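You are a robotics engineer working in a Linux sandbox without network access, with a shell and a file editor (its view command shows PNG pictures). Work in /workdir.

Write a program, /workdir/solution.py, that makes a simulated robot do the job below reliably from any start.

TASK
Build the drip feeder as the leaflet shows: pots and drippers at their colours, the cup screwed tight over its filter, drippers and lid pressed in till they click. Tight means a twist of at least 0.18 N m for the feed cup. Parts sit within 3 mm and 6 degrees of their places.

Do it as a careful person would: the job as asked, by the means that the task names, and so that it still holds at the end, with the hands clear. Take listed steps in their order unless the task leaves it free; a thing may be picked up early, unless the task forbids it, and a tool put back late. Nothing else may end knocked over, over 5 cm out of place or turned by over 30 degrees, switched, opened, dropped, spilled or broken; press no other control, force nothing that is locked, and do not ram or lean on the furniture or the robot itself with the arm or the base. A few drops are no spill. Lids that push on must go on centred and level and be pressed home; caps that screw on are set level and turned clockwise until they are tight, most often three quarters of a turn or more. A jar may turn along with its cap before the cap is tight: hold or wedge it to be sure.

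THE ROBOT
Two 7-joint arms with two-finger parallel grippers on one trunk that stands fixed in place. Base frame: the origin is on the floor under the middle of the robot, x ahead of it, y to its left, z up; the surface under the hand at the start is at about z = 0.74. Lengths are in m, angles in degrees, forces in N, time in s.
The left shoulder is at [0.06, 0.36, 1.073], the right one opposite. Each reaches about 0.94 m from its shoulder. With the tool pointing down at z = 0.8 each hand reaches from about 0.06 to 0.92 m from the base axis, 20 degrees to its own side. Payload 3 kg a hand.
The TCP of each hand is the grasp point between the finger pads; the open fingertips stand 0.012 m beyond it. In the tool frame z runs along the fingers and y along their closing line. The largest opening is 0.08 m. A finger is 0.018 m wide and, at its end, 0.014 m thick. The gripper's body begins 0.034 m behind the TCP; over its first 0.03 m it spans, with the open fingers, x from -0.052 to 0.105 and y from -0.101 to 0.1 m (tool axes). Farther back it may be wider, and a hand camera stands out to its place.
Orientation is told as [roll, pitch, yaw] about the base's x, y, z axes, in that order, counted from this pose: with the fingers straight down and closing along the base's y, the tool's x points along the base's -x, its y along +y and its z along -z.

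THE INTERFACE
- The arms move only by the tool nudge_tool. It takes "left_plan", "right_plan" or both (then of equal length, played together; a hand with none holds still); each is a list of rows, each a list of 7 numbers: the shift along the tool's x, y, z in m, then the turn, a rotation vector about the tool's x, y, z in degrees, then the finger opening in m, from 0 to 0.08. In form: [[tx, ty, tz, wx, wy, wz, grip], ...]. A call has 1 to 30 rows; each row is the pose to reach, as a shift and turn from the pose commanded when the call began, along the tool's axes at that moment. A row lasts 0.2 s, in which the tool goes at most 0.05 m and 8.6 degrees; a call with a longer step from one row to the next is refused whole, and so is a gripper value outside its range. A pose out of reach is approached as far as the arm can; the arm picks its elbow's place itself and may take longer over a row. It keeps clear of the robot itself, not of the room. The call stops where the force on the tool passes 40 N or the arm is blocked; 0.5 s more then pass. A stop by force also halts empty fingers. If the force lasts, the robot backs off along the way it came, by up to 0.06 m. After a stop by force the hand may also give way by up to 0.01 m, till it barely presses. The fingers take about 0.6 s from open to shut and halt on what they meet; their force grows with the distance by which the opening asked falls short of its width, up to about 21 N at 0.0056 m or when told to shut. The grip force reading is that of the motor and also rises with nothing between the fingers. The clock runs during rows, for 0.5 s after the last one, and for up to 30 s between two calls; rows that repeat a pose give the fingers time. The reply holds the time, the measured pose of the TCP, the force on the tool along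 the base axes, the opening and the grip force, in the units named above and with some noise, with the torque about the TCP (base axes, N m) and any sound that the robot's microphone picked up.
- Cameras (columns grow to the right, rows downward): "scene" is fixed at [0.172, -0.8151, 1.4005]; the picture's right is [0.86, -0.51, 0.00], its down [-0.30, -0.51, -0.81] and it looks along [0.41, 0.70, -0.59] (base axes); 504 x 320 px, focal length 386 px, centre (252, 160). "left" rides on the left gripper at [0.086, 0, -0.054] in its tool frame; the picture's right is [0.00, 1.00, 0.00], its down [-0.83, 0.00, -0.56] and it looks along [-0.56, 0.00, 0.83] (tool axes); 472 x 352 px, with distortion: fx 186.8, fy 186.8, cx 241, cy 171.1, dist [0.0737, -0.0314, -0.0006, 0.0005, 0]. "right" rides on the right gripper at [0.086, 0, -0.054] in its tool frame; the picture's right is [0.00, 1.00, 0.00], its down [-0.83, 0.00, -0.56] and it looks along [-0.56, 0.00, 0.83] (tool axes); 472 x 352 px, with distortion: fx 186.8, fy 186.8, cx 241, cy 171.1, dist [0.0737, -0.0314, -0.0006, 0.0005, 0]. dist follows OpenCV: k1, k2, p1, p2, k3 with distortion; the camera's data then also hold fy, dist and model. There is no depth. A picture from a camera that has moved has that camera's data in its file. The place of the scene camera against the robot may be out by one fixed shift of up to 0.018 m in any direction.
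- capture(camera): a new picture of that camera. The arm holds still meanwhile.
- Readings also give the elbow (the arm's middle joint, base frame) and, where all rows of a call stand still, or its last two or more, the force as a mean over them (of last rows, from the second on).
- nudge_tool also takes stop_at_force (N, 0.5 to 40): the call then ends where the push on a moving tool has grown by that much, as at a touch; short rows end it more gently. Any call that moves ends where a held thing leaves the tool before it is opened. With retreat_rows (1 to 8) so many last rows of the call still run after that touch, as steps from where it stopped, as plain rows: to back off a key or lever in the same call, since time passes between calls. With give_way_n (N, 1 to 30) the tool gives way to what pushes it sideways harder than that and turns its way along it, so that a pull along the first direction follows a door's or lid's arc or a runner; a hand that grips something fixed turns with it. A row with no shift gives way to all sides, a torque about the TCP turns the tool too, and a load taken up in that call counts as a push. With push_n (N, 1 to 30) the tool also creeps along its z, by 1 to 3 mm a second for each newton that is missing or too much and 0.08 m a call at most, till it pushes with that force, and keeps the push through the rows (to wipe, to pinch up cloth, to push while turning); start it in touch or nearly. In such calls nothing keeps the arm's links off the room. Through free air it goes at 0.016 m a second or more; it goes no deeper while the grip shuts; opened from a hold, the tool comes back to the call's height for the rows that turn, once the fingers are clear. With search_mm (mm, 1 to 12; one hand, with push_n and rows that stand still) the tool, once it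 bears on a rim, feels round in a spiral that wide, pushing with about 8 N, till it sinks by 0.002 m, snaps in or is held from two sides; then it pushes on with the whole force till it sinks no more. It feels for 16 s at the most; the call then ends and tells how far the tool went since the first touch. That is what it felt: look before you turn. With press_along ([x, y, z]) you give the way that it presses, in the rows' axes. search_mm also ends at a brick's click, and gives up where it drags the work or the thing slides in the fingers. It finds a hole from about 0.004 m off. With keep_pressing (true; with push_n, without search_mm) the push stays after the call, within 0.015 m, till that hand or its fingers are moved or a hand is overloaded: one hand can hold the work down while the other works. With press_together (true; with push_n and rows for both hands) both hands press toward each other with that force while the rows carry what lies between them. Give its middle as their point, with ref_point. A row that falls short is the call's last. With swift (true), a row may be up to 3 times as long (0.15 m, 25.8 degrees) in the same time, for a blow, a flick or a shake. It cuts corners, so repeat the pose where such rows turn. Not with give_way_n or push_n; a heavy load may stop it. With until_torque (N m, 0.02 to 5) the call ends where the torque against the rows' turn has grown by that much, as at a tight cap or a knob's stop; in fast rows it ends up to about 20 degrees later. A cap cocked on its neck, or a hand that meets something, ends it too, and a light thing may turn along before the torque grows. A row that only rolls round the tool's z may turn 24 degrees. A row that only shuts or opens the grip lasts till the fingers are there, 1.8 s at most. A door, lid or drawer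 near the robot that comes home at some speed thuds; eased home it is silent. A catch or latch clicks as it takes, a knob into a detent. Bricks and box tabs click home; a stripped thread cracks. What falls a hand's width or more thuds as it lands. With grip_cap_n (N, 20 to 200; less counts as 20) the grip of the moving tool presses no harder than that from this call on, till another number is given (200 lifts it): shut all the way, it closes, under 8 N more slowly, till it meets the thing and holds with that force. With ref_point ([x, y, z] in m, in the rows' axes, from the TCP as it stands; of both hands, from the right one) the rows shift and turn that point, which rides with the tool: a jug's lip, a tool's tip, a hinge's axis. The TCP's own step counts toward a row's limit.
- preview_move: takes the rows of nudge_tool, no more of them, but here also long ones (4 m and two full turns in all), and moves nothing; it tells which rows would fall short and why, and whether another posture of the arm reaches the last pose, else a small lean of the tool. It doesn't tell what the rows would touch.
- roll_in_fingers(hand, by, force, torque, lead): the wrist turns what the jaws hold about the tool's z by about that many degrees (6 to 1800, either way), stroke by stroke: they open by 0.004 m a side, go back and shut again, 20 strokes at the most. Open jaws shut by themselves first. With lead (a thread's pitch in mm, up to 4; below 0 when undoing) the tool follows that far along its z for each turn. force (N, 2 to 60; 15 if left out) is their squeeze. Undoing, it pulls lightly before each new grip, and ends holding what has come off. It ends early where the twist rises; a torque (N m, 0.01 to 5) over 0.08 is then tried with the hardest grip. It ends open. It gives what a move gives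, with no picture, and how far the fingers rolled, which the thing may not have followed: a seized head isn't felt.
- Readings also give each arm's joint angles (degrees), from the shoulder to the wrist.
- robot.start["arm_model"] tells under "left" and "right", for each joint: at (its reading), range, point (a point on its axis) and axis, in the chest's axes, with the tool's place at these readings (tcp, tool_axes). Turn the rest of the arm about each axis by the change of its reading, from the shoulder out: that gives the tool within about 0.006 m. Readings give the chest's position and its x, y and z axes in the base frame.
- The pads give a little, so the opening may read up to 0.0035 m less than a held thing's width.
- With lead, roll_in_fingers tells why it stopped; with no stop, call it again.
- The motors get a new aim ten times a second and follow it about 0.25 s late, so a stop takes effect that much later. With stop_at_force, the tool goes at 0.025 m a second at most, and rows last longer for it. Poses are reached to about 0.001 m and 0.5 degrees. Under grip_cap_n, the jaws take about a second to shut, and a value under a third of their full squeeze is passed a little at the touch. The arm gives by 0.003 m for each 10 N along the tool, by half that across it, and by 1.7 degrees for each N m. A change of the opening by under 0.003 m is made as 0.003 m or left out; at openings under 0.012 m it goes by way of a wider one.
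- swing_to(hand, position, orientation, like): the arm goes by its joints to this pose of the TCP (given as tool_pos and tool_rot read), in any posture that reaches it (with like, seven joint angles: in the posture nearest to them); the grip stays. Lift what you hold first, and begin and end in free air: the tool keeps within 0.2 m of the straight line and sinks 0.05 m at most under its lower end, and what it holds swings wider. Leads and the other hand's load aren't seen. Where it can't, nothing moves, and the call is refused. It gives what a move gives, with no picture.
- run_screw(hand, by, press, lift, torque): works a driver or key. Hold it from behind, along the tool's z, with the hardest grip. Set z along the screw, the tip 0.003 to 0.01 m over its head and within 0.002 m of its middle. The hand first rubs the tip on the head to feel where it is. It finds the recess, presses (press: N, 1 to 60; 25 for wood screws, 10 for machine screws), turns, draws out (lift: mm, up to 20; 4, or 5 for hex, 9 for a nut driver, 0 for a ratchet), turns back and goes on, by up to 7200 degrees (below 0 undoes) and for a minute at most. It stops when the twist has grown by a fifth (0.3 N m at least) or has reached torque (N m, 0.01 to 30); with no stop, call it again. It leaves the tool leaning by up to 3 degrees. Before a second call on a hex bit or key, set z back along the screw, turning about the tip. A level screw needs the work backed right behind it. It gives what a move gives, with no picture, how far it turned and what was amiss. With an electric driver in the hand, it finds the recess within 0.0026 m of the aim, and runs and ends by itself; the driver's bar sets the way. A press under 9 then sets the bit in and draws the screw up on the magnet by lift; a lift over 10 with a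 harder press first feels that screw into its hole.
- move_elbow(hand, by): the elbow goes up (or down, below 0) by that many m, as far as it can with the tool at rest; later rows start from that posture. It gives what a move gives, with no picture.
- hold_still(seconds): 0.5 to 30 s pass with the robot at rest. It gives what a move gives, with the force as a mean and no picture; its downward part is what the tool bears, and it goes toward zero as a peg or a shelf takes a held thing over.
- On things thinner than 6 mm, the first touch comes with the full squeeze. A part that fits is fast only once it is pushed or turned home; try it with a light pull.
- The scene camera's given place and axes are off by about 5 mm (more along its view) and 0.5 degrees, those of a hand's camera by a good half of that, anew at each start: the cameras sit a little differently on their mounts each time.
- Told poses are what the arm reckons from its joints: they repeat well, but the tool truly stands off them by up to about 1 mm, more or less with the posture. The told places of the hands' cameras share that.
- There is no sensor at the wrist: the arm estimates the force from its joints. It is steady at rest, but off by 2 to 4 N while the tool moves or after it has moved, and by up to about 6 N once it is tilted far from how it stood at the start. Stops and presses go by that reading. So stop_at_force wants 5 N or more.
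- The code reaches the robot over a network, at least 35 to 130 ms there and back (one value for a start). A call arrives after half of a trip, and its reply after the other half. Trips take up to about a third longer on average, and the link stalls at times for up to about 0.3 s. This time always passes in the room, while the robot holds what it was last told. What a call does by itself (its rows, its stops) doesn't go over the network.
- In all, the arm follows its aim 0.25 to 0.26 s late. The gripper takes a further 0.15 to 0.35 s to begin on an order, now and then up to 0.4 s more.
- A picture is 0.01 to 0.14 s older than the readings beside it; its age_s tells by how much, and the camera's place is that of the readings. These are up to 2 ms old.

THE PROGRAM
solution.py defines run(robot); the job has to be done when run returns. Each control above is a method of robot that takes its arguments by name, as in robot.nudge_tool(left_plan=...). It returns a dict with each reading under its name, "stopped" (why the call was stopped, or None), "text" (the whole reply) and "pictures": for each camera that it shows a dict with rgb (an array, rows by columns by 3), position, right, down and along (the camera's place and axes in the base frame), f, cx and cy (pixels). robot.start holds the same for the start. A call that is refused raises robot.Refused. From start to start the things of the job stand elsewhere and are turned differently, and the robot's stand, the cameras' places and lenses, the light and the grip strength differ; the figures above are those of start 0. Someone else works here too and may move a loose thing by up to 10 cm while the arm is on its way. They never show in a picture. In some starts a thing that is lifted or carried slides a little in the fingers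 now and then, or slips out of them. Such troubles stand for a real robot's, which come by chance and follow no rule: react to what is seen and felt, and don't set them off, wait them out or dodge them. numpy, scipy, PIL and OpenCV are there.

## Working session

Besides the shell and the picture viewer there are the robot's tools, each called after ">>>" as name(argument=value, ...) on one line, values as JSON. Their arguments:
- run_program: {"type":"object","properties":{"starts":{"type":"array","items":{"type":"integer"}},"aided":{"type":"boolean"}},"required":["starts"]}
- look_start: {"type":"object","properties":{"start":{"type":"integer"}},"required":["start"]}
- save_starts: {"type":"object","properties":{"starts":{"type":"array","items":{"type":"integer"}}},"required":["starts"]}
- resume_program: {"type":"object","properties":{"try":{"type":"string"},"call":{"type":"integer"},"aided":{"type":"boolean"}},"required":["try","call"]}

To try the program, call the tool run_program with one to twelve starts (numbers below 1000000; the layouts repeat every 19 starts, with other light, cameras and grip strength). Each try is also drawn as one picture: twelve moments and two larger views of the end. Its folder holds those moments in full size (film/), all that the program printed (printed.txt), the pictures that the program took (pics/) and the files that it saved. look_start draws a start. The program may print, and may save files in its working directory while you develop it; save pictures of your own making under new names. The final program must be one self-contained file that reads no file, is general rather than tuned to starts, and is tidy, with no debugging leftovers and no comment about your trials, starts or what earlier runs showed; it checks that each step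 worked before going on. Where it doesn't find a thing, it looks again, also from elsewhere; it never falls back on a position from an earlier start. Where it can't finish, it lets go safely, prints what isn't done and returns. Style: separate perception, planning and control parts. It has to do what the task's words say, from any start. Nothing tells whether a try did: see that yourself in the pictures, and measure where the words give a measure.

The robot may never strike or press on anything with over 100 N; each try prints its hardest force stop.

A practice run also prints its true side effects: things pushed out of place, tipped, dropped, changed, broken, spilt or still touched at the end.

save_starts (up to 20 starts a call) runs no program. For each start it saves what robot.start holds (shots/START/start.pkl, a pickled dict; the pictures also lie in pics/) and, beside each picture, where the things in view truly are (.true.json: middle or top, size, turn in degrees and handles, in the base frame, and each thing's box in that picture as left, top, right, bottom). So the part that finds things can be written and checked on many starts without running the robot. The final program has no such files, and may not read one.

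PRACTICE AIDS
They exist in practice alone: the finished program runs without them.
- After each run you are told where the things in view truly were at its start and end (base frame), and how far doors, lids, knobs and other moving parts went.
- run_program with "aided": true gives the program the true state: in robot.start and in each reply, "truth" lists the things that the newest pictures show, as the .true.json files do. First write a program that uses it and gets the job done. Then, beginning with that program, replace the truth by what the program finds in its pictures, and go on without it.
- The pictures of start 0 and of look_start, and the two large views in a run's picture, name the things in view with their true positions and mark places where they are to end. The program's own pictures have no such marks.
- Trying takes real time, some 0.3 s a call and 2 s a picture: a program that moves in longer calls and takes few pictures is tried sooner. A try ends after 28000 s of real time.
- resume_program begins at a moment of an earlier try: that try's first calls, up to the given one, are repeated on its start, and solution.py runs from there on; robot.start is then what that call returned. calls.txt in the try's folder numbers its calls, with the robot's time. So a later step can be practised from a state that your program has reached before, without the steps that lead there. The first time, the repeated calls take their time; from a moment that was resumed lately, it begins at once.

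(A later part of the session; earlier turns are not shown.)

View /workdir/view/m.png

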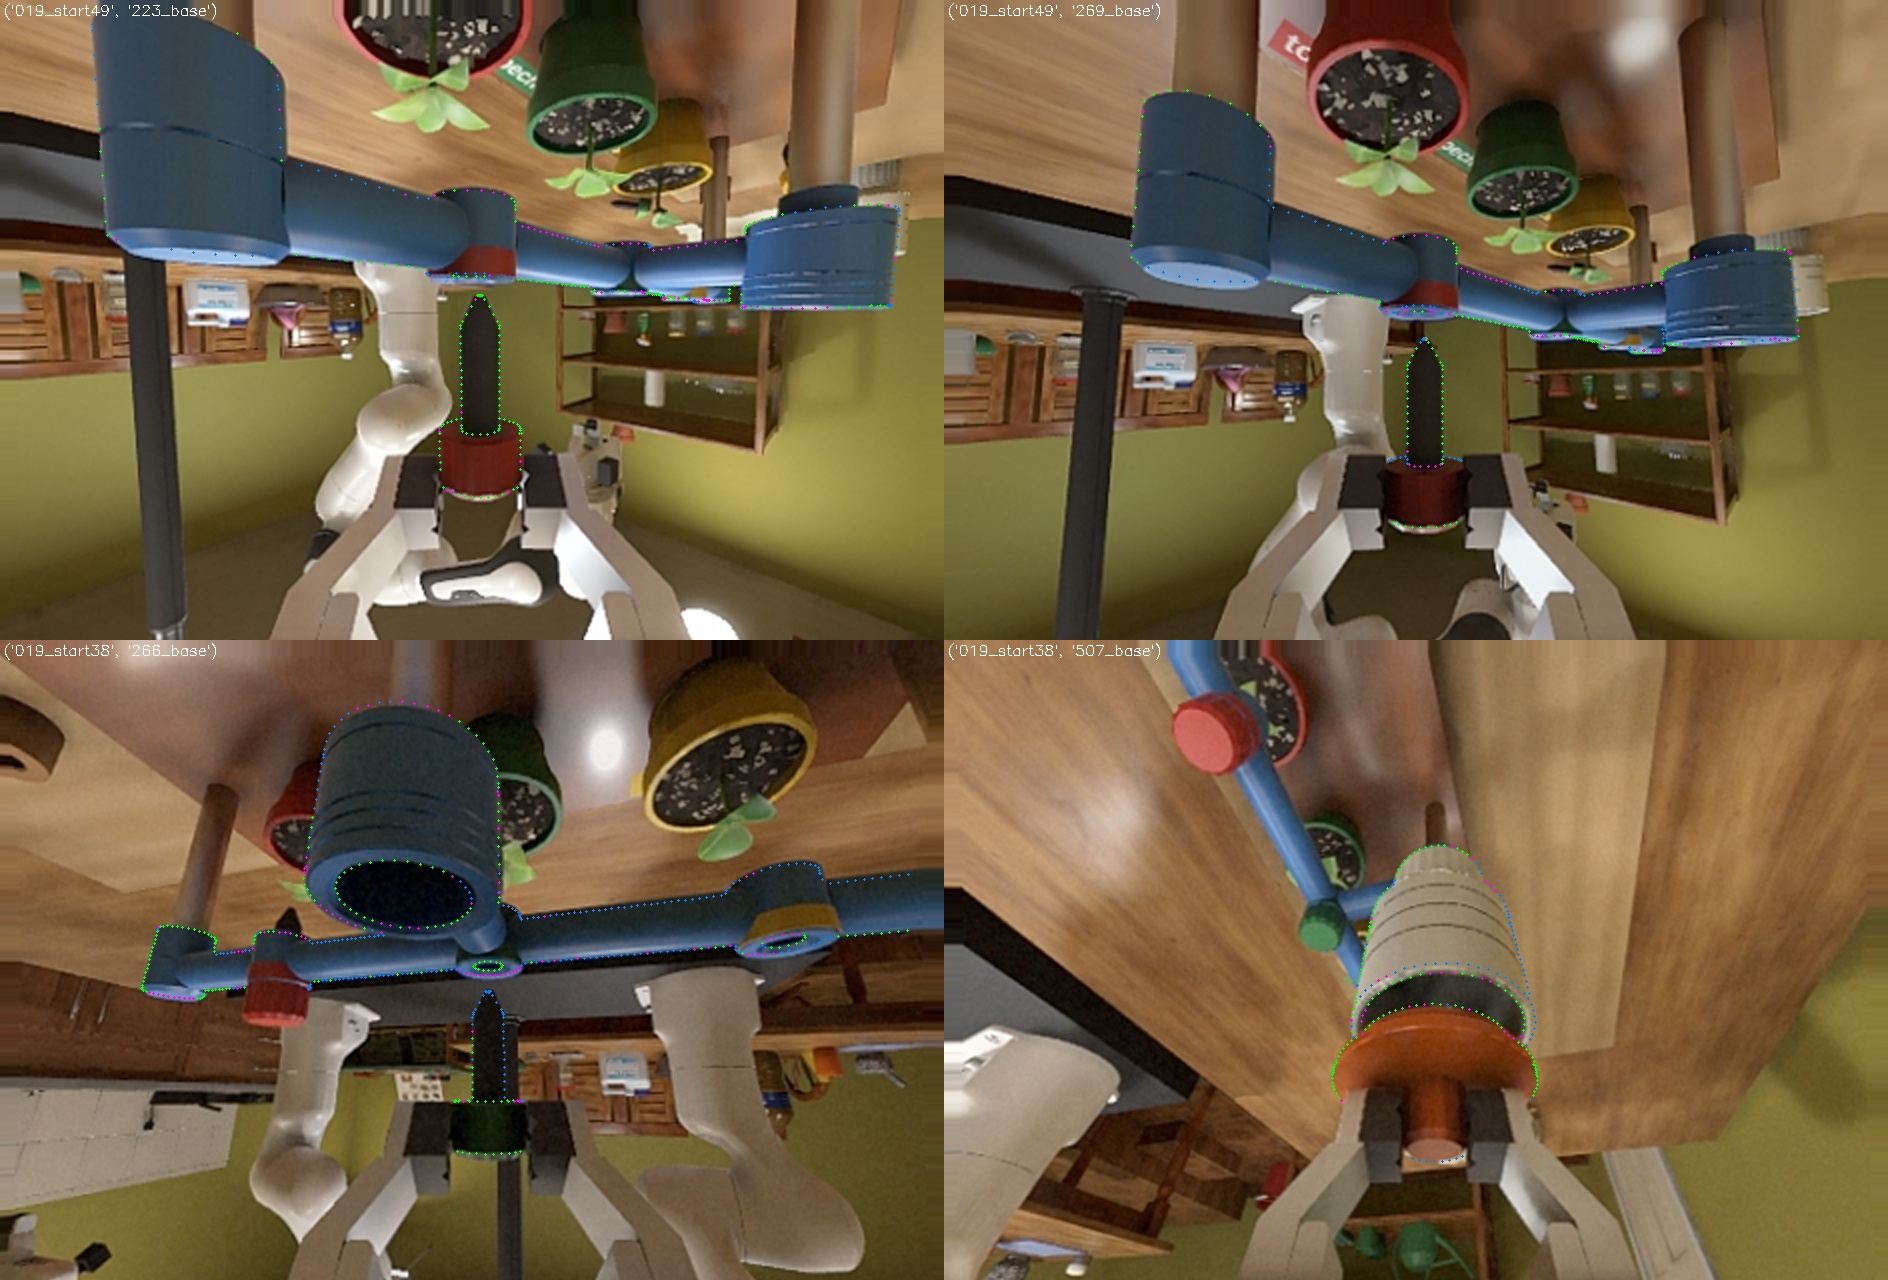

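```bash
cd /workdir/dev; wc -l parts/*.py; cat parts/p0_head.py parts/p1_geometry.py parts/p2_models.py
```

```text
   22 parts/p0_head.py
  181 parts/p1_geometry.py
  219 parts/p2_models.py
  105 parts/p3_view.py
  146 parts/p4_fit.py
  188 parts/p4_search.py
   71 parts/p4_world.py
  125 parts/p5_arm.py
  221 parts/p6_plan.py
  176 parts/p7_control.py
  363 parts/p8_job.py
 1817 total
"""Builds the drip feeder with two arms and their hand cameras.

Sections: geometry, models of the things, perception, planning, control, and the job itself.
Lengths are in metres and angles in degrees unless a name says otherwise; poses are 4 x 4 matrices.
"""
import itertools
from contextlib import suppress
from dataclasses import dataclass, replace
from functools import lru_cache

import cv2
import numpy as np
from scipy.spatial.transform import Rotation

HANDS = ("left", "right")
UP = np.array([0.0, 0.0, 1.0])


class Trouble(Exception):
    """A step did not work out; the message tells what was seen or felt."""


# ======================================================================================
# Geometry
# ======================================================================================

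def shift(x=0.0, y=0.0, z=0.0):
    pose = np.eye(4)
    pose[:3, 3] = x, y, z
    return pose


def turn(x=0.0, y=0.0, z=0.0):
    """The pose of a turn, given as a rotation vector."""
    pose = np.eye(4)
    pose[:3, :3] = Rotation.from_rotvec([x, y, z], degrees=True).as_matrix()
    return pose


def inverse(pose):
    return np.linalg.inv(pose)


def carry(pose, points):
    """Points moved by a pose, or by each of a stack of poses."""
    points = np.asarray(points, float)
    if pose.ndim == 2:
        return points @ pose[:3, :3].T + pose[:3, 3]
    return points @ pose[:, :3, :3].transpose(0, 2, 1) + pose[:, None, :3, 3]


def raised(pose, height):
    return shift(z=height) @ pose


def unit(vectors):
    return vectors / np.maximum(np.linalg.norm(vectors, axis=-1, keepdims=True), 1e-12)


def angle_between(a, b):
    return float(np.degrees(np.arccos(np.clip(unit(a) @ unit(b), -1.0, 1.0))))


def rotation_vector(pose):
    return Rotation.from_matrix(pose[:3, :3]).as_rotvec(degrees=True)


def heading(pose):
    return float(np.degrees(np.arctan2(pose[1, 0], pose[0, 0])))


def spaced(first, last, step):
    return np.linspace(first, last, max(2, int(np.ceil(abs(last - first) / step)) + 1))


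def excess_distance(excess):
    """Signed distance from how far a point exceeds each bound of a solid."""
    return np.linalg.norm(np.maximum(excess, 0.0), axis=-1) + np.minimum(excess.max(axis=-1), 0.0)


class Cone:
    """A cut cone along the z axis of its frame."""

    def __init__(self, bottom, top, radii, paint, frame=None):
        self.frame = (np.eye(4) if frame is None else frame) @ shift(z=bottom)
        self.length, self.paint = top - bottom, paint
        self.radii = np.broadcast_to(radii, 2).astype(float)
        self.slope = (self.radii[1] - self.radii[0]) / self.length

    def radius(self, z):
        return self.radii[0] + self.slope * np.clip(z, 0.0, self.length)

    def distance(self, points):
        z, half = points[..., 2], self.length / 2
        radial = np.hypot(points[..., 0], points[..., 1]) - self.radius(z)
        return excess_distance(np.stack([radial, np.abs(z - half) - half], axis=-1))

    def entry(self, eye, rays):
        """How far along each ray the solid is met."""
        rise = np.where(np.abs(rays[:, 2]) < 1e-9, 1e-9, rays[:, 2])
        ends = np.array([[-eye[2]], [self.length - eye[2]]]) / rise
        near, far = ends.min(axis=0), ends.max(axis=0)
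        reach = self.radii[0] + self.slope * eye[2]
        a = rays[:, 0] ** 2 + rays[:, 1] ** 2 - (self.slope * rise) ** 2
        b = rays[:, :2] @ eye[:2] - self.slope * rise * reach
        c = eye[:2] @ eye[:2] - reach ** 2
        with np.errstate(invalid="ignore", divide="ignore"):
            side = (-b - np.sqrt(b * b - a * c)) / a
        depth = np.where((side >= near) & (side <= far), side, np.inf)
        depth = np.where((a * near + 2 * b) * near + c <= 0, near, depth)
        return np.where(depth > 0, depth, np.inf)

    def ring(self, z, step):
        count = max(12, int(2 * np.pi * self.radius(z) / step))
        angles = np.arange(count) * 2 * np.pi / count
        cos, sin = np.cos(angles), np.sin(angles)
        return np.c_[self.radius(z) * cos, self.radius(z) * sin, np.full(count, z)], np.c_[-sin, cos, 0 * cos]

    def skin(self, step):
        return np.vstack([self.ring(z, step)[0] for z in spaced(0.0, self.length, step)])

    def outline(self, eye, step):
        """Points, with their tangents, of all lines that may bound the solid as seen from the eye."""
        lines = [self.ring(z, step) for z in ((0.0, self.length) if self.length > 0.001 else (self.length,))]
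        ratio = (self.radii[0] + self.slope * eye[2]) / max(np.hypot(eye[0], eye[1]), 1e-9)
        count = int(self.length / step + 0.5)
        if abs(ratio) < 1 and count:
            z = (np.arange(count) + 0.5) * self.length / count
            for angle in np.arctan2(eye[1], eye[0]) + np.arccos(ratio) * np.array([-1, 1]):
                out = np.array([np.cos(angle), np.sin(angle), 0.0])
                lines.append((np.outer(self.radius(z), out) + np.outer(z, UP),
                              np.tile(unit(UP + self.slope * out), (count, 1))))
        return np.vstack([p for p, _ in lines]), np.vstack([t for _, t in lines])


class Box:
    """A box between two bounds on each axis of its frame."""

    def __init__(self, x, y, z, paint, frame=None):
        bounds = np.sort([x, y, z], axis=1)
        self.frame = (np.eye(4) if frame is None else frame) @ shift(*bounds.mean(axis=1))
        self.half, self.paint = np.diff(bounds, axis=1)[:, 0] / 2, paint

    def distance(self, points):
        return excess_distance(np.abs(points) - self.half)

    def entry(self, eye, rays):
        rays = np.where(np.abs(rays) < 1e-9, 1e-9, rays)
        one, other = (-self.half - eye) / rays, (self.half - eye) / rays
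        near, far = np.minimum(one, other).max(axis=1), np.maximum(one, other).min(axis=1)
        return np.where((near <= far) & (near > 0), near, np.inf)

    def skin(self, step):
        grid = np.array(list(itertools.product(*(spaced(-h, h, step) for h in self.half))))
        return grid[(np.abs(grid) > self.half - 1e-9).any(axis=1)]

    def outline(self, eye, step):
        points, tangents = [], []
        for axis, one, other in itertools.product(range(3), (-1, 1), (-1, 1)):
            count, tangent = int(2 * self.half[axis] / step), np.eye(3)[axis]
            corner = np.roll([0, one, other], axis) * self.half
            points.append(corner + np.outer((np.arange(count) - (count - 1) / 2) * step, tangent))
            tangents.append(np.tile(tangent, (count, 1)))
        return np.vstack(points), np.vstack(tangents)


class Slab(Box):
    """A box of which only the top edges show clearly, for the lower ones merge with its shadow."""

    def outline(self, eye, step):
        points, tangents = super().outline(eye, step)
        top = points[:, 2] > self.half[2] - 1e-9
        return points[top], tangents[top]


class Shape:
    """A rigid set of solids. Marks are only seen; solids also take up room."""

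    def __init__(self, solids, marks=()):
        self.solids, self.seen = list(solids), [*solids, *marks]
        self.backs = [inverse(solid.frame) for solid in self.seen]
        self.skin = np.vstack([carry(solid.frame, solid.skin(0.008)) for solid in self.solids])
        self.low, self.high = self.skin.min(axis=0), self.skin.max(axis=0)
        self.corners = np.array(list(itertools.product(*zip(self.low, self.high))))
        self.middle = (self.low + self.high) / 2
        self.reach = float(np.linalg.norm(self.skin - self.middle, axis=1).max())

    def distance(self, points):
        return np.min([solid.distance(carry(back, points)) for solid, back in zip(self.solids, self.backs)], axis=0)

    def cast(self, pose, eye, rays):
        """Depth and number of the first solid along each unit ray; inf and -1 for a miss."""
        depth, first = np.full(len(rays), np.inf), np.full(len(rays), -1)
        eye, rays = carry(inverse(pose), eye), rays @ pose[:3, :3]
        near = np.flatnonzero(np.linalg.norm(np.cross(rays, self.middle - eye), axis=1) < self.reach + 0.002)
        if len(near):
            depths = np.array([solid.entry(carry(back, eye), rays[near] @ back[:3, :3].T)
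                               for solid, back in zip(self.seen, self.backs)])
            depth[near] = depths.min(axis=0)
            first[near] = np.where(np.isfinite(depth[near]), depths.argmin(axis=0), -1)
        return depth, first


# ======================================================================================
# Models of the things and of the hand
# ======================================================================================
# A paint names the colour that a solid shows; None stands for a part whose look is unclear.

COLOURS = ("red", "green", "yellow")
TABLE_Z, BOARD_THICKNESS, STAND_THICKNESS = 0.74, 0.009, 0.024
SLOTS = (0.085, 0.0, -0.085)        # sockets, labels and dripper ports, along the stand and the rail
POSTS = (0.14, -0.14)
SOCKET_X, LABEL_X, PORT_X, BOARD_X = -0.016, -0.049, 0.06, 0.062
SOCKET_DEPTH, RAIL_HEIGHT, PIPE_Z = 0.016, 0.080, 0.019
DRIPPER_SEAT, FILTER_SEAT, CUP_SEAT, LID_SEAT = -0.007, 0.014, 0.022, 0.082
THREAD_START = 0.006                # how far above its seat the cup rests before it is screwed down
THREAD_PITCH_MM = 3.0
FINGERTIP = 0.012                   # how far the fingers reach beyond the TCP


def disc(z, radius, paint, frame=None):
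    return Cone(z, z + 0.0002, radius, paint, frame)


def mouth(z, outer, inner):
    """The flat rim of a tube and the opening within it."""
    return [disc(z, outer, "bright"), disc(z + 0.0001, inner, "hollow")]


def pot_shape(colour):
    return Shape([Cone(0.0, 0.014, (0.0193, 0.0195), colour), Cone(0.014, 0.042, (0.0195, 0.0252), colour),
                  Cone(0.042, 0.0507, 0.0268, colour), Cone(0.0507, 0.076, (0.006, 0.015), None)],
                 [disc(0.0507, 0.024, None), Cone(0.062, 0.078, (0.018, 0.022), None)])


def dripper_shape(colour):
    return Shape([Cone(0.0, 0.0075, (0.0007, 0.0049), "black"), Cone(0.0075, 0.0343, 0.0049, "black"),
                  Cone(0.0343, 0.0475, 0.0105, colour)])


def filter_shape():
    return Shape([Cone(0.0, 0.019, 0.0114, "grey"), Cone(0.019, 0.029, 0.017, "grey")], mouth(0.029, 0.017, 0.0086))


def cup_shape():
    return Shape([Cone(0.0, 0.028, 0.0219, "grey"), Cone(0.028, 0.036, (0.0219, 0.0291), "grey"),
                  Cone(0.036, 0.0895, 0.0291, "grey")], mouth(0.0895, 0.0291, 0.0258))


def lid_shape():
    return Shape([Cone(0.0, 0.0095, (0.0232, 0.0245), "orange"), Cone(0.0095, 0.0115, 0.0287, "orange"),
                  Cone(0.0115, 0.028, 0.009, "orange")])


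def rail_shape():
    """The origin lies under the middle port; y runs along the pipe and x toward the cup's port."""
    solids = [Cone(-0.14, 0.14, 0.0074, "blue", shift(z=PIPE_Z) @ turn(x=90)),
              Cone(0.0, PORT_X, 0.0074, "blue", shift(z=PIPE_Z) @ turn(y=90)),
              Cone(0.0085, 0.034, 0.017, "blue", shift(x=PORT_X))]
    solids += [Cone(0.0, 0.0265, 0.0105, "blue", shift(y=y)) for y in POSTS]
    solids += [Cone(0.0093, 0.0266, 0.0111, "blue", shift(y=y)) for y in SLOTS]
    marks = [Cone(0.0195, 0.0245, 0.0114, None, shift(y=y)) for y in SLOTS]
    marks += [disc(0.0266, 0.0048, "hollow", shift(y=y)) for y in SLOTS] + [disc(0.034, 0.012, "hollow", shift(x=PORT_X))]
    return Shape(solids, marks)


def stand_shape(labels):
    """The origin lies on the top face, midway between the end posts; x points away from the labels."""
    solids = [Slab((-0.060, 0.077), (-0.16, 0.16), (-STAND_THICKNESS, 0.0), "mahogany"),
              Cone(0.0, RAIL_HEIGHT, 0.007, None, shift(x=PORT_X))]
    for y in POSTS:
        solids += [Cone(0.0, RAIL_HEIGHT, 0.007, None, shift(y=y)),
                   Cone(RAIL_HEIGHT, RAIL_HEIGHT + 0.012, 0.0045, None, shift(y=y))]
    marks = [Slab((-0.0077, 0.0077), (-0.0251, 0.0251), (0.0, 0.0002), paint, shift(LABEL_X, y))
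             for y, paint in zip(SLOTS, labels)]
    marks += [disc(0.0, 0.0205, "hollow", shift(SOCKET_X, y)) for y in SLOTS]
    return Shape(solids, marks)


def board_shape():
    """The origin lies in the middle of the top face; the studs are the drippers' holders."""
    holders = [Cone(0.0, 0.024, 0.013, "brown", shift(x, y)) for x, y in ((-0.02, 0.22), (-0.02, -0.22), (-0.1, -0.3))]
    return Shape([Slab((-0.15, 0.15), (-0.36, 0.36), (-BOARD_THICKNESS, 0.0), "tan"), *holders])


def leaflet_shape():
    """With a margin all round; the origin lies in the middle of the lower front edge."""
    return Shape([Box((-0.006, 0.04), (-0.22, 0.22), (0.0, 0.29), "print", turn(y=20))])


@lru_cache(maxsize=None)
def finger_shape(opening):
    solids, marks = [], []
    for frame in (shift(y=opening / 2), turn(z=180) @ shift(y=opening / 2)):
        solids += [Box((-0.0095, 0.0095), (0.001, 0.009), (-0.0056, 0.0084), "black", frame),
                   Box((-0.0095, 0.0095), (0.009, 0.014), (-0.0056, 0.0084), "metal", frame),
                   Box((-0.009, 0.009), (-0.003, 0.003), (-0.026, 0.0), "metal", frame @ shift(0, 0.0115, -0.005) @ turn(x=28)),
                   Box((-0.0105, 0.0105), (0.012, 0.027), (-0.036, -0.025), None, frame)]
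        marks += [Box((-0.009, 0.009), (-0.001, 0.001), (-0.005, 0.008), None, frame)]
    return Shape(solids, marks)


def balls(x, y, z, radius):
    """Balls, as rows of x, y, z and radius, that fill a box."""
    axes = [spaced(low + radius, high - radius, 1.1 * radius) if high - low > 2.2 * radius else [(low + high) / 2]
            for low, high in (x, y, z)]
    return np.array([(*centre, radius) for centre in itertools.product(*axes)])


def finger_balls(opening):
    """Points on the outside of the fingers, in the tool frame, as balls of no size."""
    section = [(0.0, 0.012), (0.007, 0.012), (0.014, 0.012), (0.0, 0.004), (0.014, 0.004), (0.0, -0.005),
               (0.014, -0.005), (0.019, -0.013), (0.024, -0.021), (0.027, -0.028)]
    return np.array([(x, side * (opening / 2 + y), z, 0.0)
                     for y, z in section for x in (-0.009, 0.0, 0.009) for side in (-1, 1)])


PALM_BALLS = np.vstack([
    balls((-0.024, 0.024), (-0.104, 0.104), (-0.058, -0.033), 0.012),
    balls((-0.034, 0.034), (-0.106, 0.106), (-0.115, -0.045), 0.034),
    balls((-0.056, -0.025), (-0.019, 0.019), (-0.085, -0.041), 0.010),
    balls((0.070, 0.112), (-0.020, 0.020), (-0.090, -0.043), 0.013),
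    balls((0.030, 0.090), (-0.015, 0.015), (-0.105, -0.075), 0.015),
    balls((-0.050, 0.050), (-0.050, 0.050), (-0.290, -0.090), 0.050),
    balls((0.015, 0.085), (-0.070, 0.070), (-0.170, -0.110), 0.030)])


@dataclass(eq=False)
class Thing:
    name: str
    shape: Shape
    paint: str = None           # the paint that it is sought by
    pose: np.ndarray = None     # None while its place is not known
    rests: tuple = (0,)         # tilts at which it lies still on a level surface
    round: bool = False         # whether a turn about its own z leaves it the same

    @property
    def middle(self):
        return carry(self.pose, self.shape.middle)

    @property
    def axis(self):
        return self.pose[:3, 2]

    @property
    def heights(self):
        z = carry(self.pose, self.shape.skin)[:, 2]
        return z.min(), z.max()

    def at(self, pose):
        return replace(self, pose=pose)


@dataclass
class Site:
    """A place on a part that the pads can close on, along y of its frame; the tool may lean about that line."""
    frame: np.ndarray
    width: float
    cost: float = 0.0
    steepest: float = 180.0     # the largest lean with which the part can be fitted
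    leans: range = range(-170, 181, 10)


@dataclass(eq=False)
class Part(Thing):
    sites: tuple = ()
    base: Thing = None          # what it is fitted to
    seat: np.ndarray = None     # its pose there, in the frame of the base
    depth: float = 0.0          # how far it goes into or over the base
    drop: float = 0.0           # how far above its seat it may be let go
    stands: bool = True         # whether it stays upright on the table
    fitted: bool = False
    failures: tuple = ()        # tool poses at which it could not be taken or fitted
    lost_at: np.ndarray = None  # where it was last

    @property
    def home(self):
        return self.base.pose @ self.seat

    def lose(self, point):
        self.pose, self.lost_at = None, point


def pot_part(colour, stand, slot):
    sites = Site(shift(z=0.0455), 0.0536), Site(shift(z=0.029), 0.047, 3.0)
    return Part(colour + " pot", pot_shape(colour), colour, None, (0, 80, 180), True, sites,
                stand, shift(SOCKET_X, slot, -SOCKET_DEPTH), SOCKET_DEPTH, 0.004)


def rail_part(stand):
    sites = [Site(shift(0.027, 0.0, PIPE_Z) @ turn(z=yaw), 0.0155) for yaw in (0, 180)]
    sites += [Site(shift(PORT_X, 0.0, 0.025) @ turn(z=yaw), 0.034, 1.5) for yaw in range(0, 360, 45)]
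    sites += [Site(shift(0.0, y, PIPE_Z) @ turn(y=roll) @ turn(z=yaw), 0.0155, 30 * abs(y))
              for y in (0.035, -0.035, 0.055, -0.055) for roll in range(-30, 31, 15) for yaw in (90, -90)]
    return Part("rail", rail_shape(), "blue", None, (0, 180), False, tuple(sites),
                stand, shift(z=RAIL_HEIGHT) @ turn(y=-1.0), 0.012, 0.0)


def dripper_part(colour, rail, slot):
    sites = (Site(shift(z=0.041), 0.0212), Site(shift(z=0.047), 0.0212, 1.0), Site(shift(z=0.023), 0.0098, 2.0, -1),
             Site(shift(0.012, 0.0, 0.041) @ turn(x=90), 0.0132, 4.0, -1, range(90, 91)))
    return Part(colour + " dripper", dripper_shape(colour), colour, None, (0, 77, 180), True, sites,
                rail, shift(0.0, slot, DRIPPER_SEAT), 0.034, 0.012, False)


def filter_part(rail):
    sites = Site(shift(z=0.0255), 0.034), Site(shift(z=0.01), 0.0235, 2.0, -1)
    return Part("filter", filter_shape(), "grey", None, (0, 75, 180), True, sites,
                rail, shift(PORT_X, 0.0, FILTER_SEAT), 0.020, 0.008)


def cup_part(rail):
    sites = Site(shift(z=0.075), 0.058, 0.0, 1), Site(shift(z=0.06), 0.058, 0.0, -1)
    return Part("cup", cup_shape(), "grey", None, (0, 90, 180), True, sites,
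                rail, shift(PORT_X, 0.0, CUP_SEAT), 0.021, 0.0)


def lid_part(cup):
    sites = Site(shift(z=0.021), 0.018, 0.0, 31), Site(shift(z=0.0105), 0.0574, 5.0, -1)
    return Part("lid", lid_shape(), "orange", None, (0, 141, 180), True, sites, cup, shift(z=LID_SEAT), 0.008, 0.0)
```

```bash
cd /workdir/dev; cat parts/p3_view.py parts/p4_fit.py
```

```text
# ======================================================================================
# Perception
# ======================================================================================

BOARD_RGB = np.float32([135, 103, 63])      # pictures are balanced so that the board shows this colour


def ramp(values, zero, one):
    return np.clip((values - zero) / (one - zero), 0.0, 1.0)


# How much a pixel looks like each paint, from its hue (-40 to 320), saturation (to 1) and value (to 255).
PAINTS = {
    "red": lambda h, s, v: ramp(h, 16.5, 12) * ramp(h, -30, -15) * ramp(s, 0.4, 0.55),
    "green": lambda h, s, v: ramp(h - 0.45 * np.minimum(v, 90), 44, 60) * ramp(h, 185, 165) * ramp(s, 0.2, 0.35),
    "yellow": lambda h, s, v: ramp(h + 50 * s, 67, 75) * ramp(h, 28.5, 31.5) * ramp(h, 54, 49) * ramp(s, 0.45, 0.6),
    "orange": lambda h, s, v: ramp(h, 9, 13) * ramp(h, 30, 26) * np.maximum(
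        ramp(s, 0.73, 0.81) * ramp(v, 55, 95), ramp(s * v, 85, 110) * ramp(h, 27, 24)),
    "blue": lambda h, s, v: ramp(h, 150, 185) * ramp(h, 290, 250) * ramp(s, 0.05, 0.3),
    "grey": lambda h, s, v: ramp(s, 0.5, 0.22) * ramp(v, 25, 50),
    "print": lambda h, s, v: ramp(s, 0.45, 0.3) * ramp(v, 70, 110),
    "black": lambda h, s, v: ramp(v + 45 * s, 100, 60),
    "mahogany": lambda h, s, v: ramp(h, 27.5, 23.5) * ramp(h, 11, 15),
    "tan": lambda h, s, v: ramp(h, 29, 32) * ramp(h, 42, 37) * ramp(s, 0.38, 0.45) * ramp(s, 0.68, 0.6),
    "brown": lambda h, s, v: ramp(h, 32.5, 29.5) * ramp(h, 16, 21),
    "hollow": lambda h, s, v: 2 * np.log(255 / np.maximum(v, 10)),
    "bright": lambda h, s, v: 2 * np.log(np.maximum(v, 10)),
}
SHADES = ("hollow", "bright")     # these tell only by contrast with what borders on them


def camera_pose(picture):
    pose = shift(*picture["position"])
    axes = np.array([picture["right"], picture["down"], picture["along"]]).T
    pose[:3, :3] = Rotation.from_matrix(axes).as_matrix()
    return pose


class Camera:
    """A hand camera: its told mount, and the error of that mount once it has been measured."""

    def __init__(self, picture, tool):
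        self.mount, self.error = inverse(tool) @ camera_pose(picture), np.eye(4)
        self.focal = np.array([picture["f"], picture.get("fy", picture["f"])])
        self.centre = np.array([picture["cx"], picture["cy"]])
        self.size = np.array(picture["rgb"].shape[1::-1])
        lens = np.array([[self.focal[0], 0, self.centre[0]], [0, self.focal[1], self.centre[1]], [0, 0, 1]])
        self.warp = cv2.initUndistortRectifyMap(lens, np.array(picture.get("dist", np.zeros(5))), None, lens,
                                                tuple(self.size), cv2.CV_32FC2)[0]
        self.usable = ((self.warp > 6) & (self.warp < self.size - (7, 32))).all(axis=2)     # the palm fills the last rows
        self.balance = np.ones(3, np.float32)


class View:
    """One picture of a hand camera, freed of distortion."""

    def __init__(self, camera, picture, opening):
        self.camera, self.told = camera, camera_pose(picture)
        self.tool = self.told @ inverse(camera.mount)
        self.fingers = Thing("fingers", finger_shape(opening), pose=self.tool)
        self.rgb = cv2.remap(picture["rgb"].astype(np.float32), camera.warp, None, cv2.INTER_CUBIC,
                             borderMode=cv2.BORDER_REPLICATE)
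        self.maps = {}

    def paint(self, name):
        key = name, self.camera.balance.tobytes()
        if key not in self.maps:
            smooth = np.maximum(cv2.GaussianBlur(self.rgb, (0, 0), 0.7) * self.camera.balance, 1.0)
            hue, saturation, value = cv2.split(cv2.cvtColor(smooth, cv2.COLOR_RGB2HSV))
            self.maps[key] = PAINTS[name]((hue + 40) % 360 - 40, saturation, value).astype(np.float32)
        return self.maps[key]

    @property
    def pose(self):
        return self.told @ self.camera.error

    @property
    def eye(self):
        return self.pose[:3, 3]

    def project(self, points):
        local = carry(inverse(self.pose), points)
        return local[..., :2] / np.maximum(local[..., 2:], 1e-3) * self.camera.focal + self.camera.centre

    def rays(self, pixels):
        flat = (pixels - self.camera.centre) / self.camera.focal
        return unit(np.c_[flat, np.ones(len(flat))]) @ self.pose[:3, :3].T

    def frames(self, pixels):
        index = np.clip(pixels, 0, self.camera.size - 1).astype(int)
        return self.camera.usable[index[..., 1], index[..., 0]]

    def unhindered(self):
        """A mask of the pixels that the hand does not hide."""
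        width, height = self.camera.size
        pixels = np.dstack(np.meshgrid(np.arange(width), np.arange(height))).reshape(-1, 2)
        free = self.fingers.shape.cast(self.tool, self.eye, self.rays(pixels))[1].reshape(height, width) < 0
        return cv2.erode((free & self.camera.usable).astype(np.float32), np.ones((13, 13)))


def sample(image, pixels):
    """Values of an image at a two-dimensional array of pixel places; zero outside."""
    return cv2.remap(image, np.clip(pixels, -9, 9999).astype(np.float32), None, cv2.INTER_LINEAR)


class Edges:
    """The visible outline of a thing in one view, and where the picture shows it.

    An edge is trusted as far as the thing's paint ends at it; a strong one is trusted by `bare` even without that.
    """

    def __init__(self, thing, view, others, reach, bare=0.0):
        self.thing, self.view, self.bare = thing, view, bare
        self.step = max(0.0012, 3.5 * np.linalg.norm(thing.middle - view.eye) / view.camera.focal[0])
        points, normals, self.owners = self.predict(others, reach)
        self.points, self.normals = carry(inverse(thing.pose), points), normals
        paints = np.array([solid.paint for solid in thing.shape.seen], object)[self.owners]
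        self.offsets, self.trust = np.zeros(len(points)), np.zeros(len(points))
        pixels = view.project(points)
        for paint in set(paints):
            chosen = paints == paint
            self.offsets[chosen], self.trust[chosen] = self.measure(pixels[chosen], normals[chosen], paint, reach)
        self.found = pixels + self.offsets[:, None] * normals

    def predict(self, others, reach):
        """Points where a solid borders on another paint, with outward normals in the picture."""
        thing, view, solids = self.thing, self.view, self.thing.shape.seen
        lines = []
        for number, solid in enumerate(solids):
            if solid.paint in PAINTS:
                frame = thing.pose @ solid.frame
                points, tangents = solid.outline(carry(inverse(frame), view.eye), self.step)
                lines.append((carry(frame, points), tangents @ frame[:3, :3].T, np.full(len(points), number)))
        points, tangents, owners = map(np.concatenate, zip(*lines))
        pixels = view.project(points)
        normals = unit(view.project(points + 1e-4 * tangents) - pixels)[:, ::-1] * (1, -1)
        keep = view.frames(pixels)
        points, pixels, normals, owners = points[keep], pixels[keep], normals[keep], owners[keep]

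        paints = np.array([solid.paint for solid in solids] + ["nothing"], object)
        rays = view.rays(np.vstack([pixels + 0.8 * normals, pixels - 0.8 * normals]))
        depths, first = (found.reshape(2, -1) for found in thing.shape.cast(thing.pose, view.eye, rays))
        outer, index = (first[0] == owners).astype(int), np.arange(len(points))
        distances, beyond = np.linalg.norm(points - view.eye, axis=1), paints[first[outer, index]]
        keep = (first[1 - outer, index] == owners) & (beyond != paints[owners]) & np.not_equal(beyond, None)
        keep &= depths[outer, index] > distances - 0.003
        keep &= first[outer, index] < np.maximum(owners, len(thing.shape.solids))     # a mark owns its border
        normals = (normals * (1 - 2 * outer)[:, None])[keep]
        points, pixels, distances, owners = points[keep], pixels[keep], distances[keep], owners[keep]

        rays = view.rays(np.vstack([pixels + (reach + 1) * normals, pixels - (reach + 1) * normals]))
        keep = np.ones(len(points), bool)
        for other in others if thing is view.fingers else (*others, view.fingers):
            keep &= other.shape.cast(other.pose, view.eye, rays)[0].reshape(2, -1).min(axis=0) > distances - 0.006
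        return points[keep], normals[keep], owners[keep]

    def measure(self, pixels, normals, paint, reach):
        """Along each normal, the steepest change of colour at which the paint ends."""
        steps = np.arange(-2 * reach - 4, 2 * reach + 5) / 2
        lines = pixels[:, None] + steps[:, None] * normals[:, None]
        sideways = (normals[:, ::-1] * (1, -1))[:, None]
        colours = sum(sample(self.view.rgb, lines + k * sideways) for k in (-1.2, 0.0, 1.2)) / 3
        painted = sample(self.view.paint(paint), lines)
        ending = (painted[:, :-8] + painted[:, 1:-7] - painted[:, 7:-1] - painted[:, 8:]) / 2
        slope = np.linalg.norm(colours[:, 5:-1] + colours[:, 4:-2] - colours[:, 2:-4] - colours[:, 1:-5], axis=2) / 2
        before, here, after = slope[:, :-2], slope[:, 1:-1], slope[:, 2:]
        trust = np.maximum(ramp(ending, 0.08, 0.4) * ramp(here, 3, 10), self.bare * ramp(here, 5, 15))
        trust *= (here >= before) * (here > after)
        best = np.argmax(trust * np.sqrt(here) * np.exp(-0.5 * (steps[4:-4] / reach) ** 2), axis=1)
        before, here, after, trust = (a[np.arange(len(best)), best] for a in (before, here, after, trust))
        between = np.clip((after - before) / np.maximum(2 * (2 * here - before - after), 1e-6), -0.5, 0.5)
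        return steps[4:-4][best] + between / 2, trust

    def misses(self):
        return ((self.view.project(carry(self.thing.pose, self.points)) - self.found) * self.normals).sum(axis=1)

    def support(self):
        return self.trust / (1 + (self.misses() / 1.1) ** 4)


@dataclass
class Fit:
    pose: np.ndarray
    seen: float         # length of outline that the pictures bear out
    expected: float     # length of outline that they should show
    doubt: float = 0.0  # how unlikely such a pose is, as a share of the outline

    @property
    def share(self):
        return self.seen / max(self.expected, 1e-6)

    @property
    def merit(self):
        return self.seen - (0.4 + self.doubt) * self.expected


def adjust(apply, spreads, sights, reaches, bare=0.0):
    """Least squares over the edges of (thing, view, others) sights; apply(x) sets the unknowns, each 0 +- its spread."""
    x, edges = np.zeros(len(spreads)), []

    def misses(values):
        apply(values * spreads)
        return np.concatenate([edge.misses() for edge in edges])

    for reach in reaches:
        apply(x * spreads)
        edges = [Edges(thing, view, others, reach, bare) for thing, view, others in sights]
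        # The errors along one outline go together, so a long one counts for little more than a short one.
        weights = np.concatenate([edge.trust / (0.1 + edge.trust.sum() / 300) for edge in edges])
        miss = misses(x)
        jacobian = np.stack([(misses(x + 0.01 * axis) - miss) / 0.01 for axis in np.eye(len(x))], axis=1)
        for width in reach * np.array([0.8, 0.4, 0.25]):
            weighted = jacobian.T * weights / (1 + (miss / width) ** 2)
            x = x - np.linalg.solve(weighted @ jacobian + np.eye(len(x)), weighted @ miss + x)
            miss = misses(x)
    return edges


def moved_by(values):
    return shift(*values[:3]) @ turn(*values[3:6])


def fit_pose(thing, views, others, spreads, reaches=(6, 3, 2), frame=None, bare=0.0):
    """Fits a thing near its pose. The spreads are shifts and turns in a frame, by default the base axes at its middle."""
    trial = thing.at(thing.pose)
    frame = shift(*thing.middle) if frame is None else frame
    local = inverse(frame) @ thing.pose

    def apply(values):
        trial.pose = frame @ moved_by(values) @ local

    edges = adjust(apply, np.array(spreads, float), [(trial, view, others) for view in views], reaches, bare)
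    return Fit(trial.pose, sum(edge.support().sum() * edge.step for edge in edges),
               sum(len(edge.trust) * edge.step for edge in edges))


def calibrate(views, stand, others):
    """Measures the error of a camera's mount from its finger pads and from several views of the stand."""
    camera, trial = views[0].camera, stand.at(stand.pose)

    def apply(values):
        camera.error = moved_by(values)
        trial.pose = stand.pose @ moved_by(values[6:])

    spreads = np.array([0.004] * 3 + [0.4] * 3 + [0.01, 0.01, 0.0007, 0.1, 0.1, 2.0])
    sights = [(view.fingers, view, ()) for view in views] + [(trial, view, others) for view in views]
    edges = adjust(apply, spreads, sights, (14, 9, 5, 3, 2, 2))
    pads = np.concatenate([edge.support() for edge in edges[:len(views)]])
    return trial.pose, pads.mean(), edges
```

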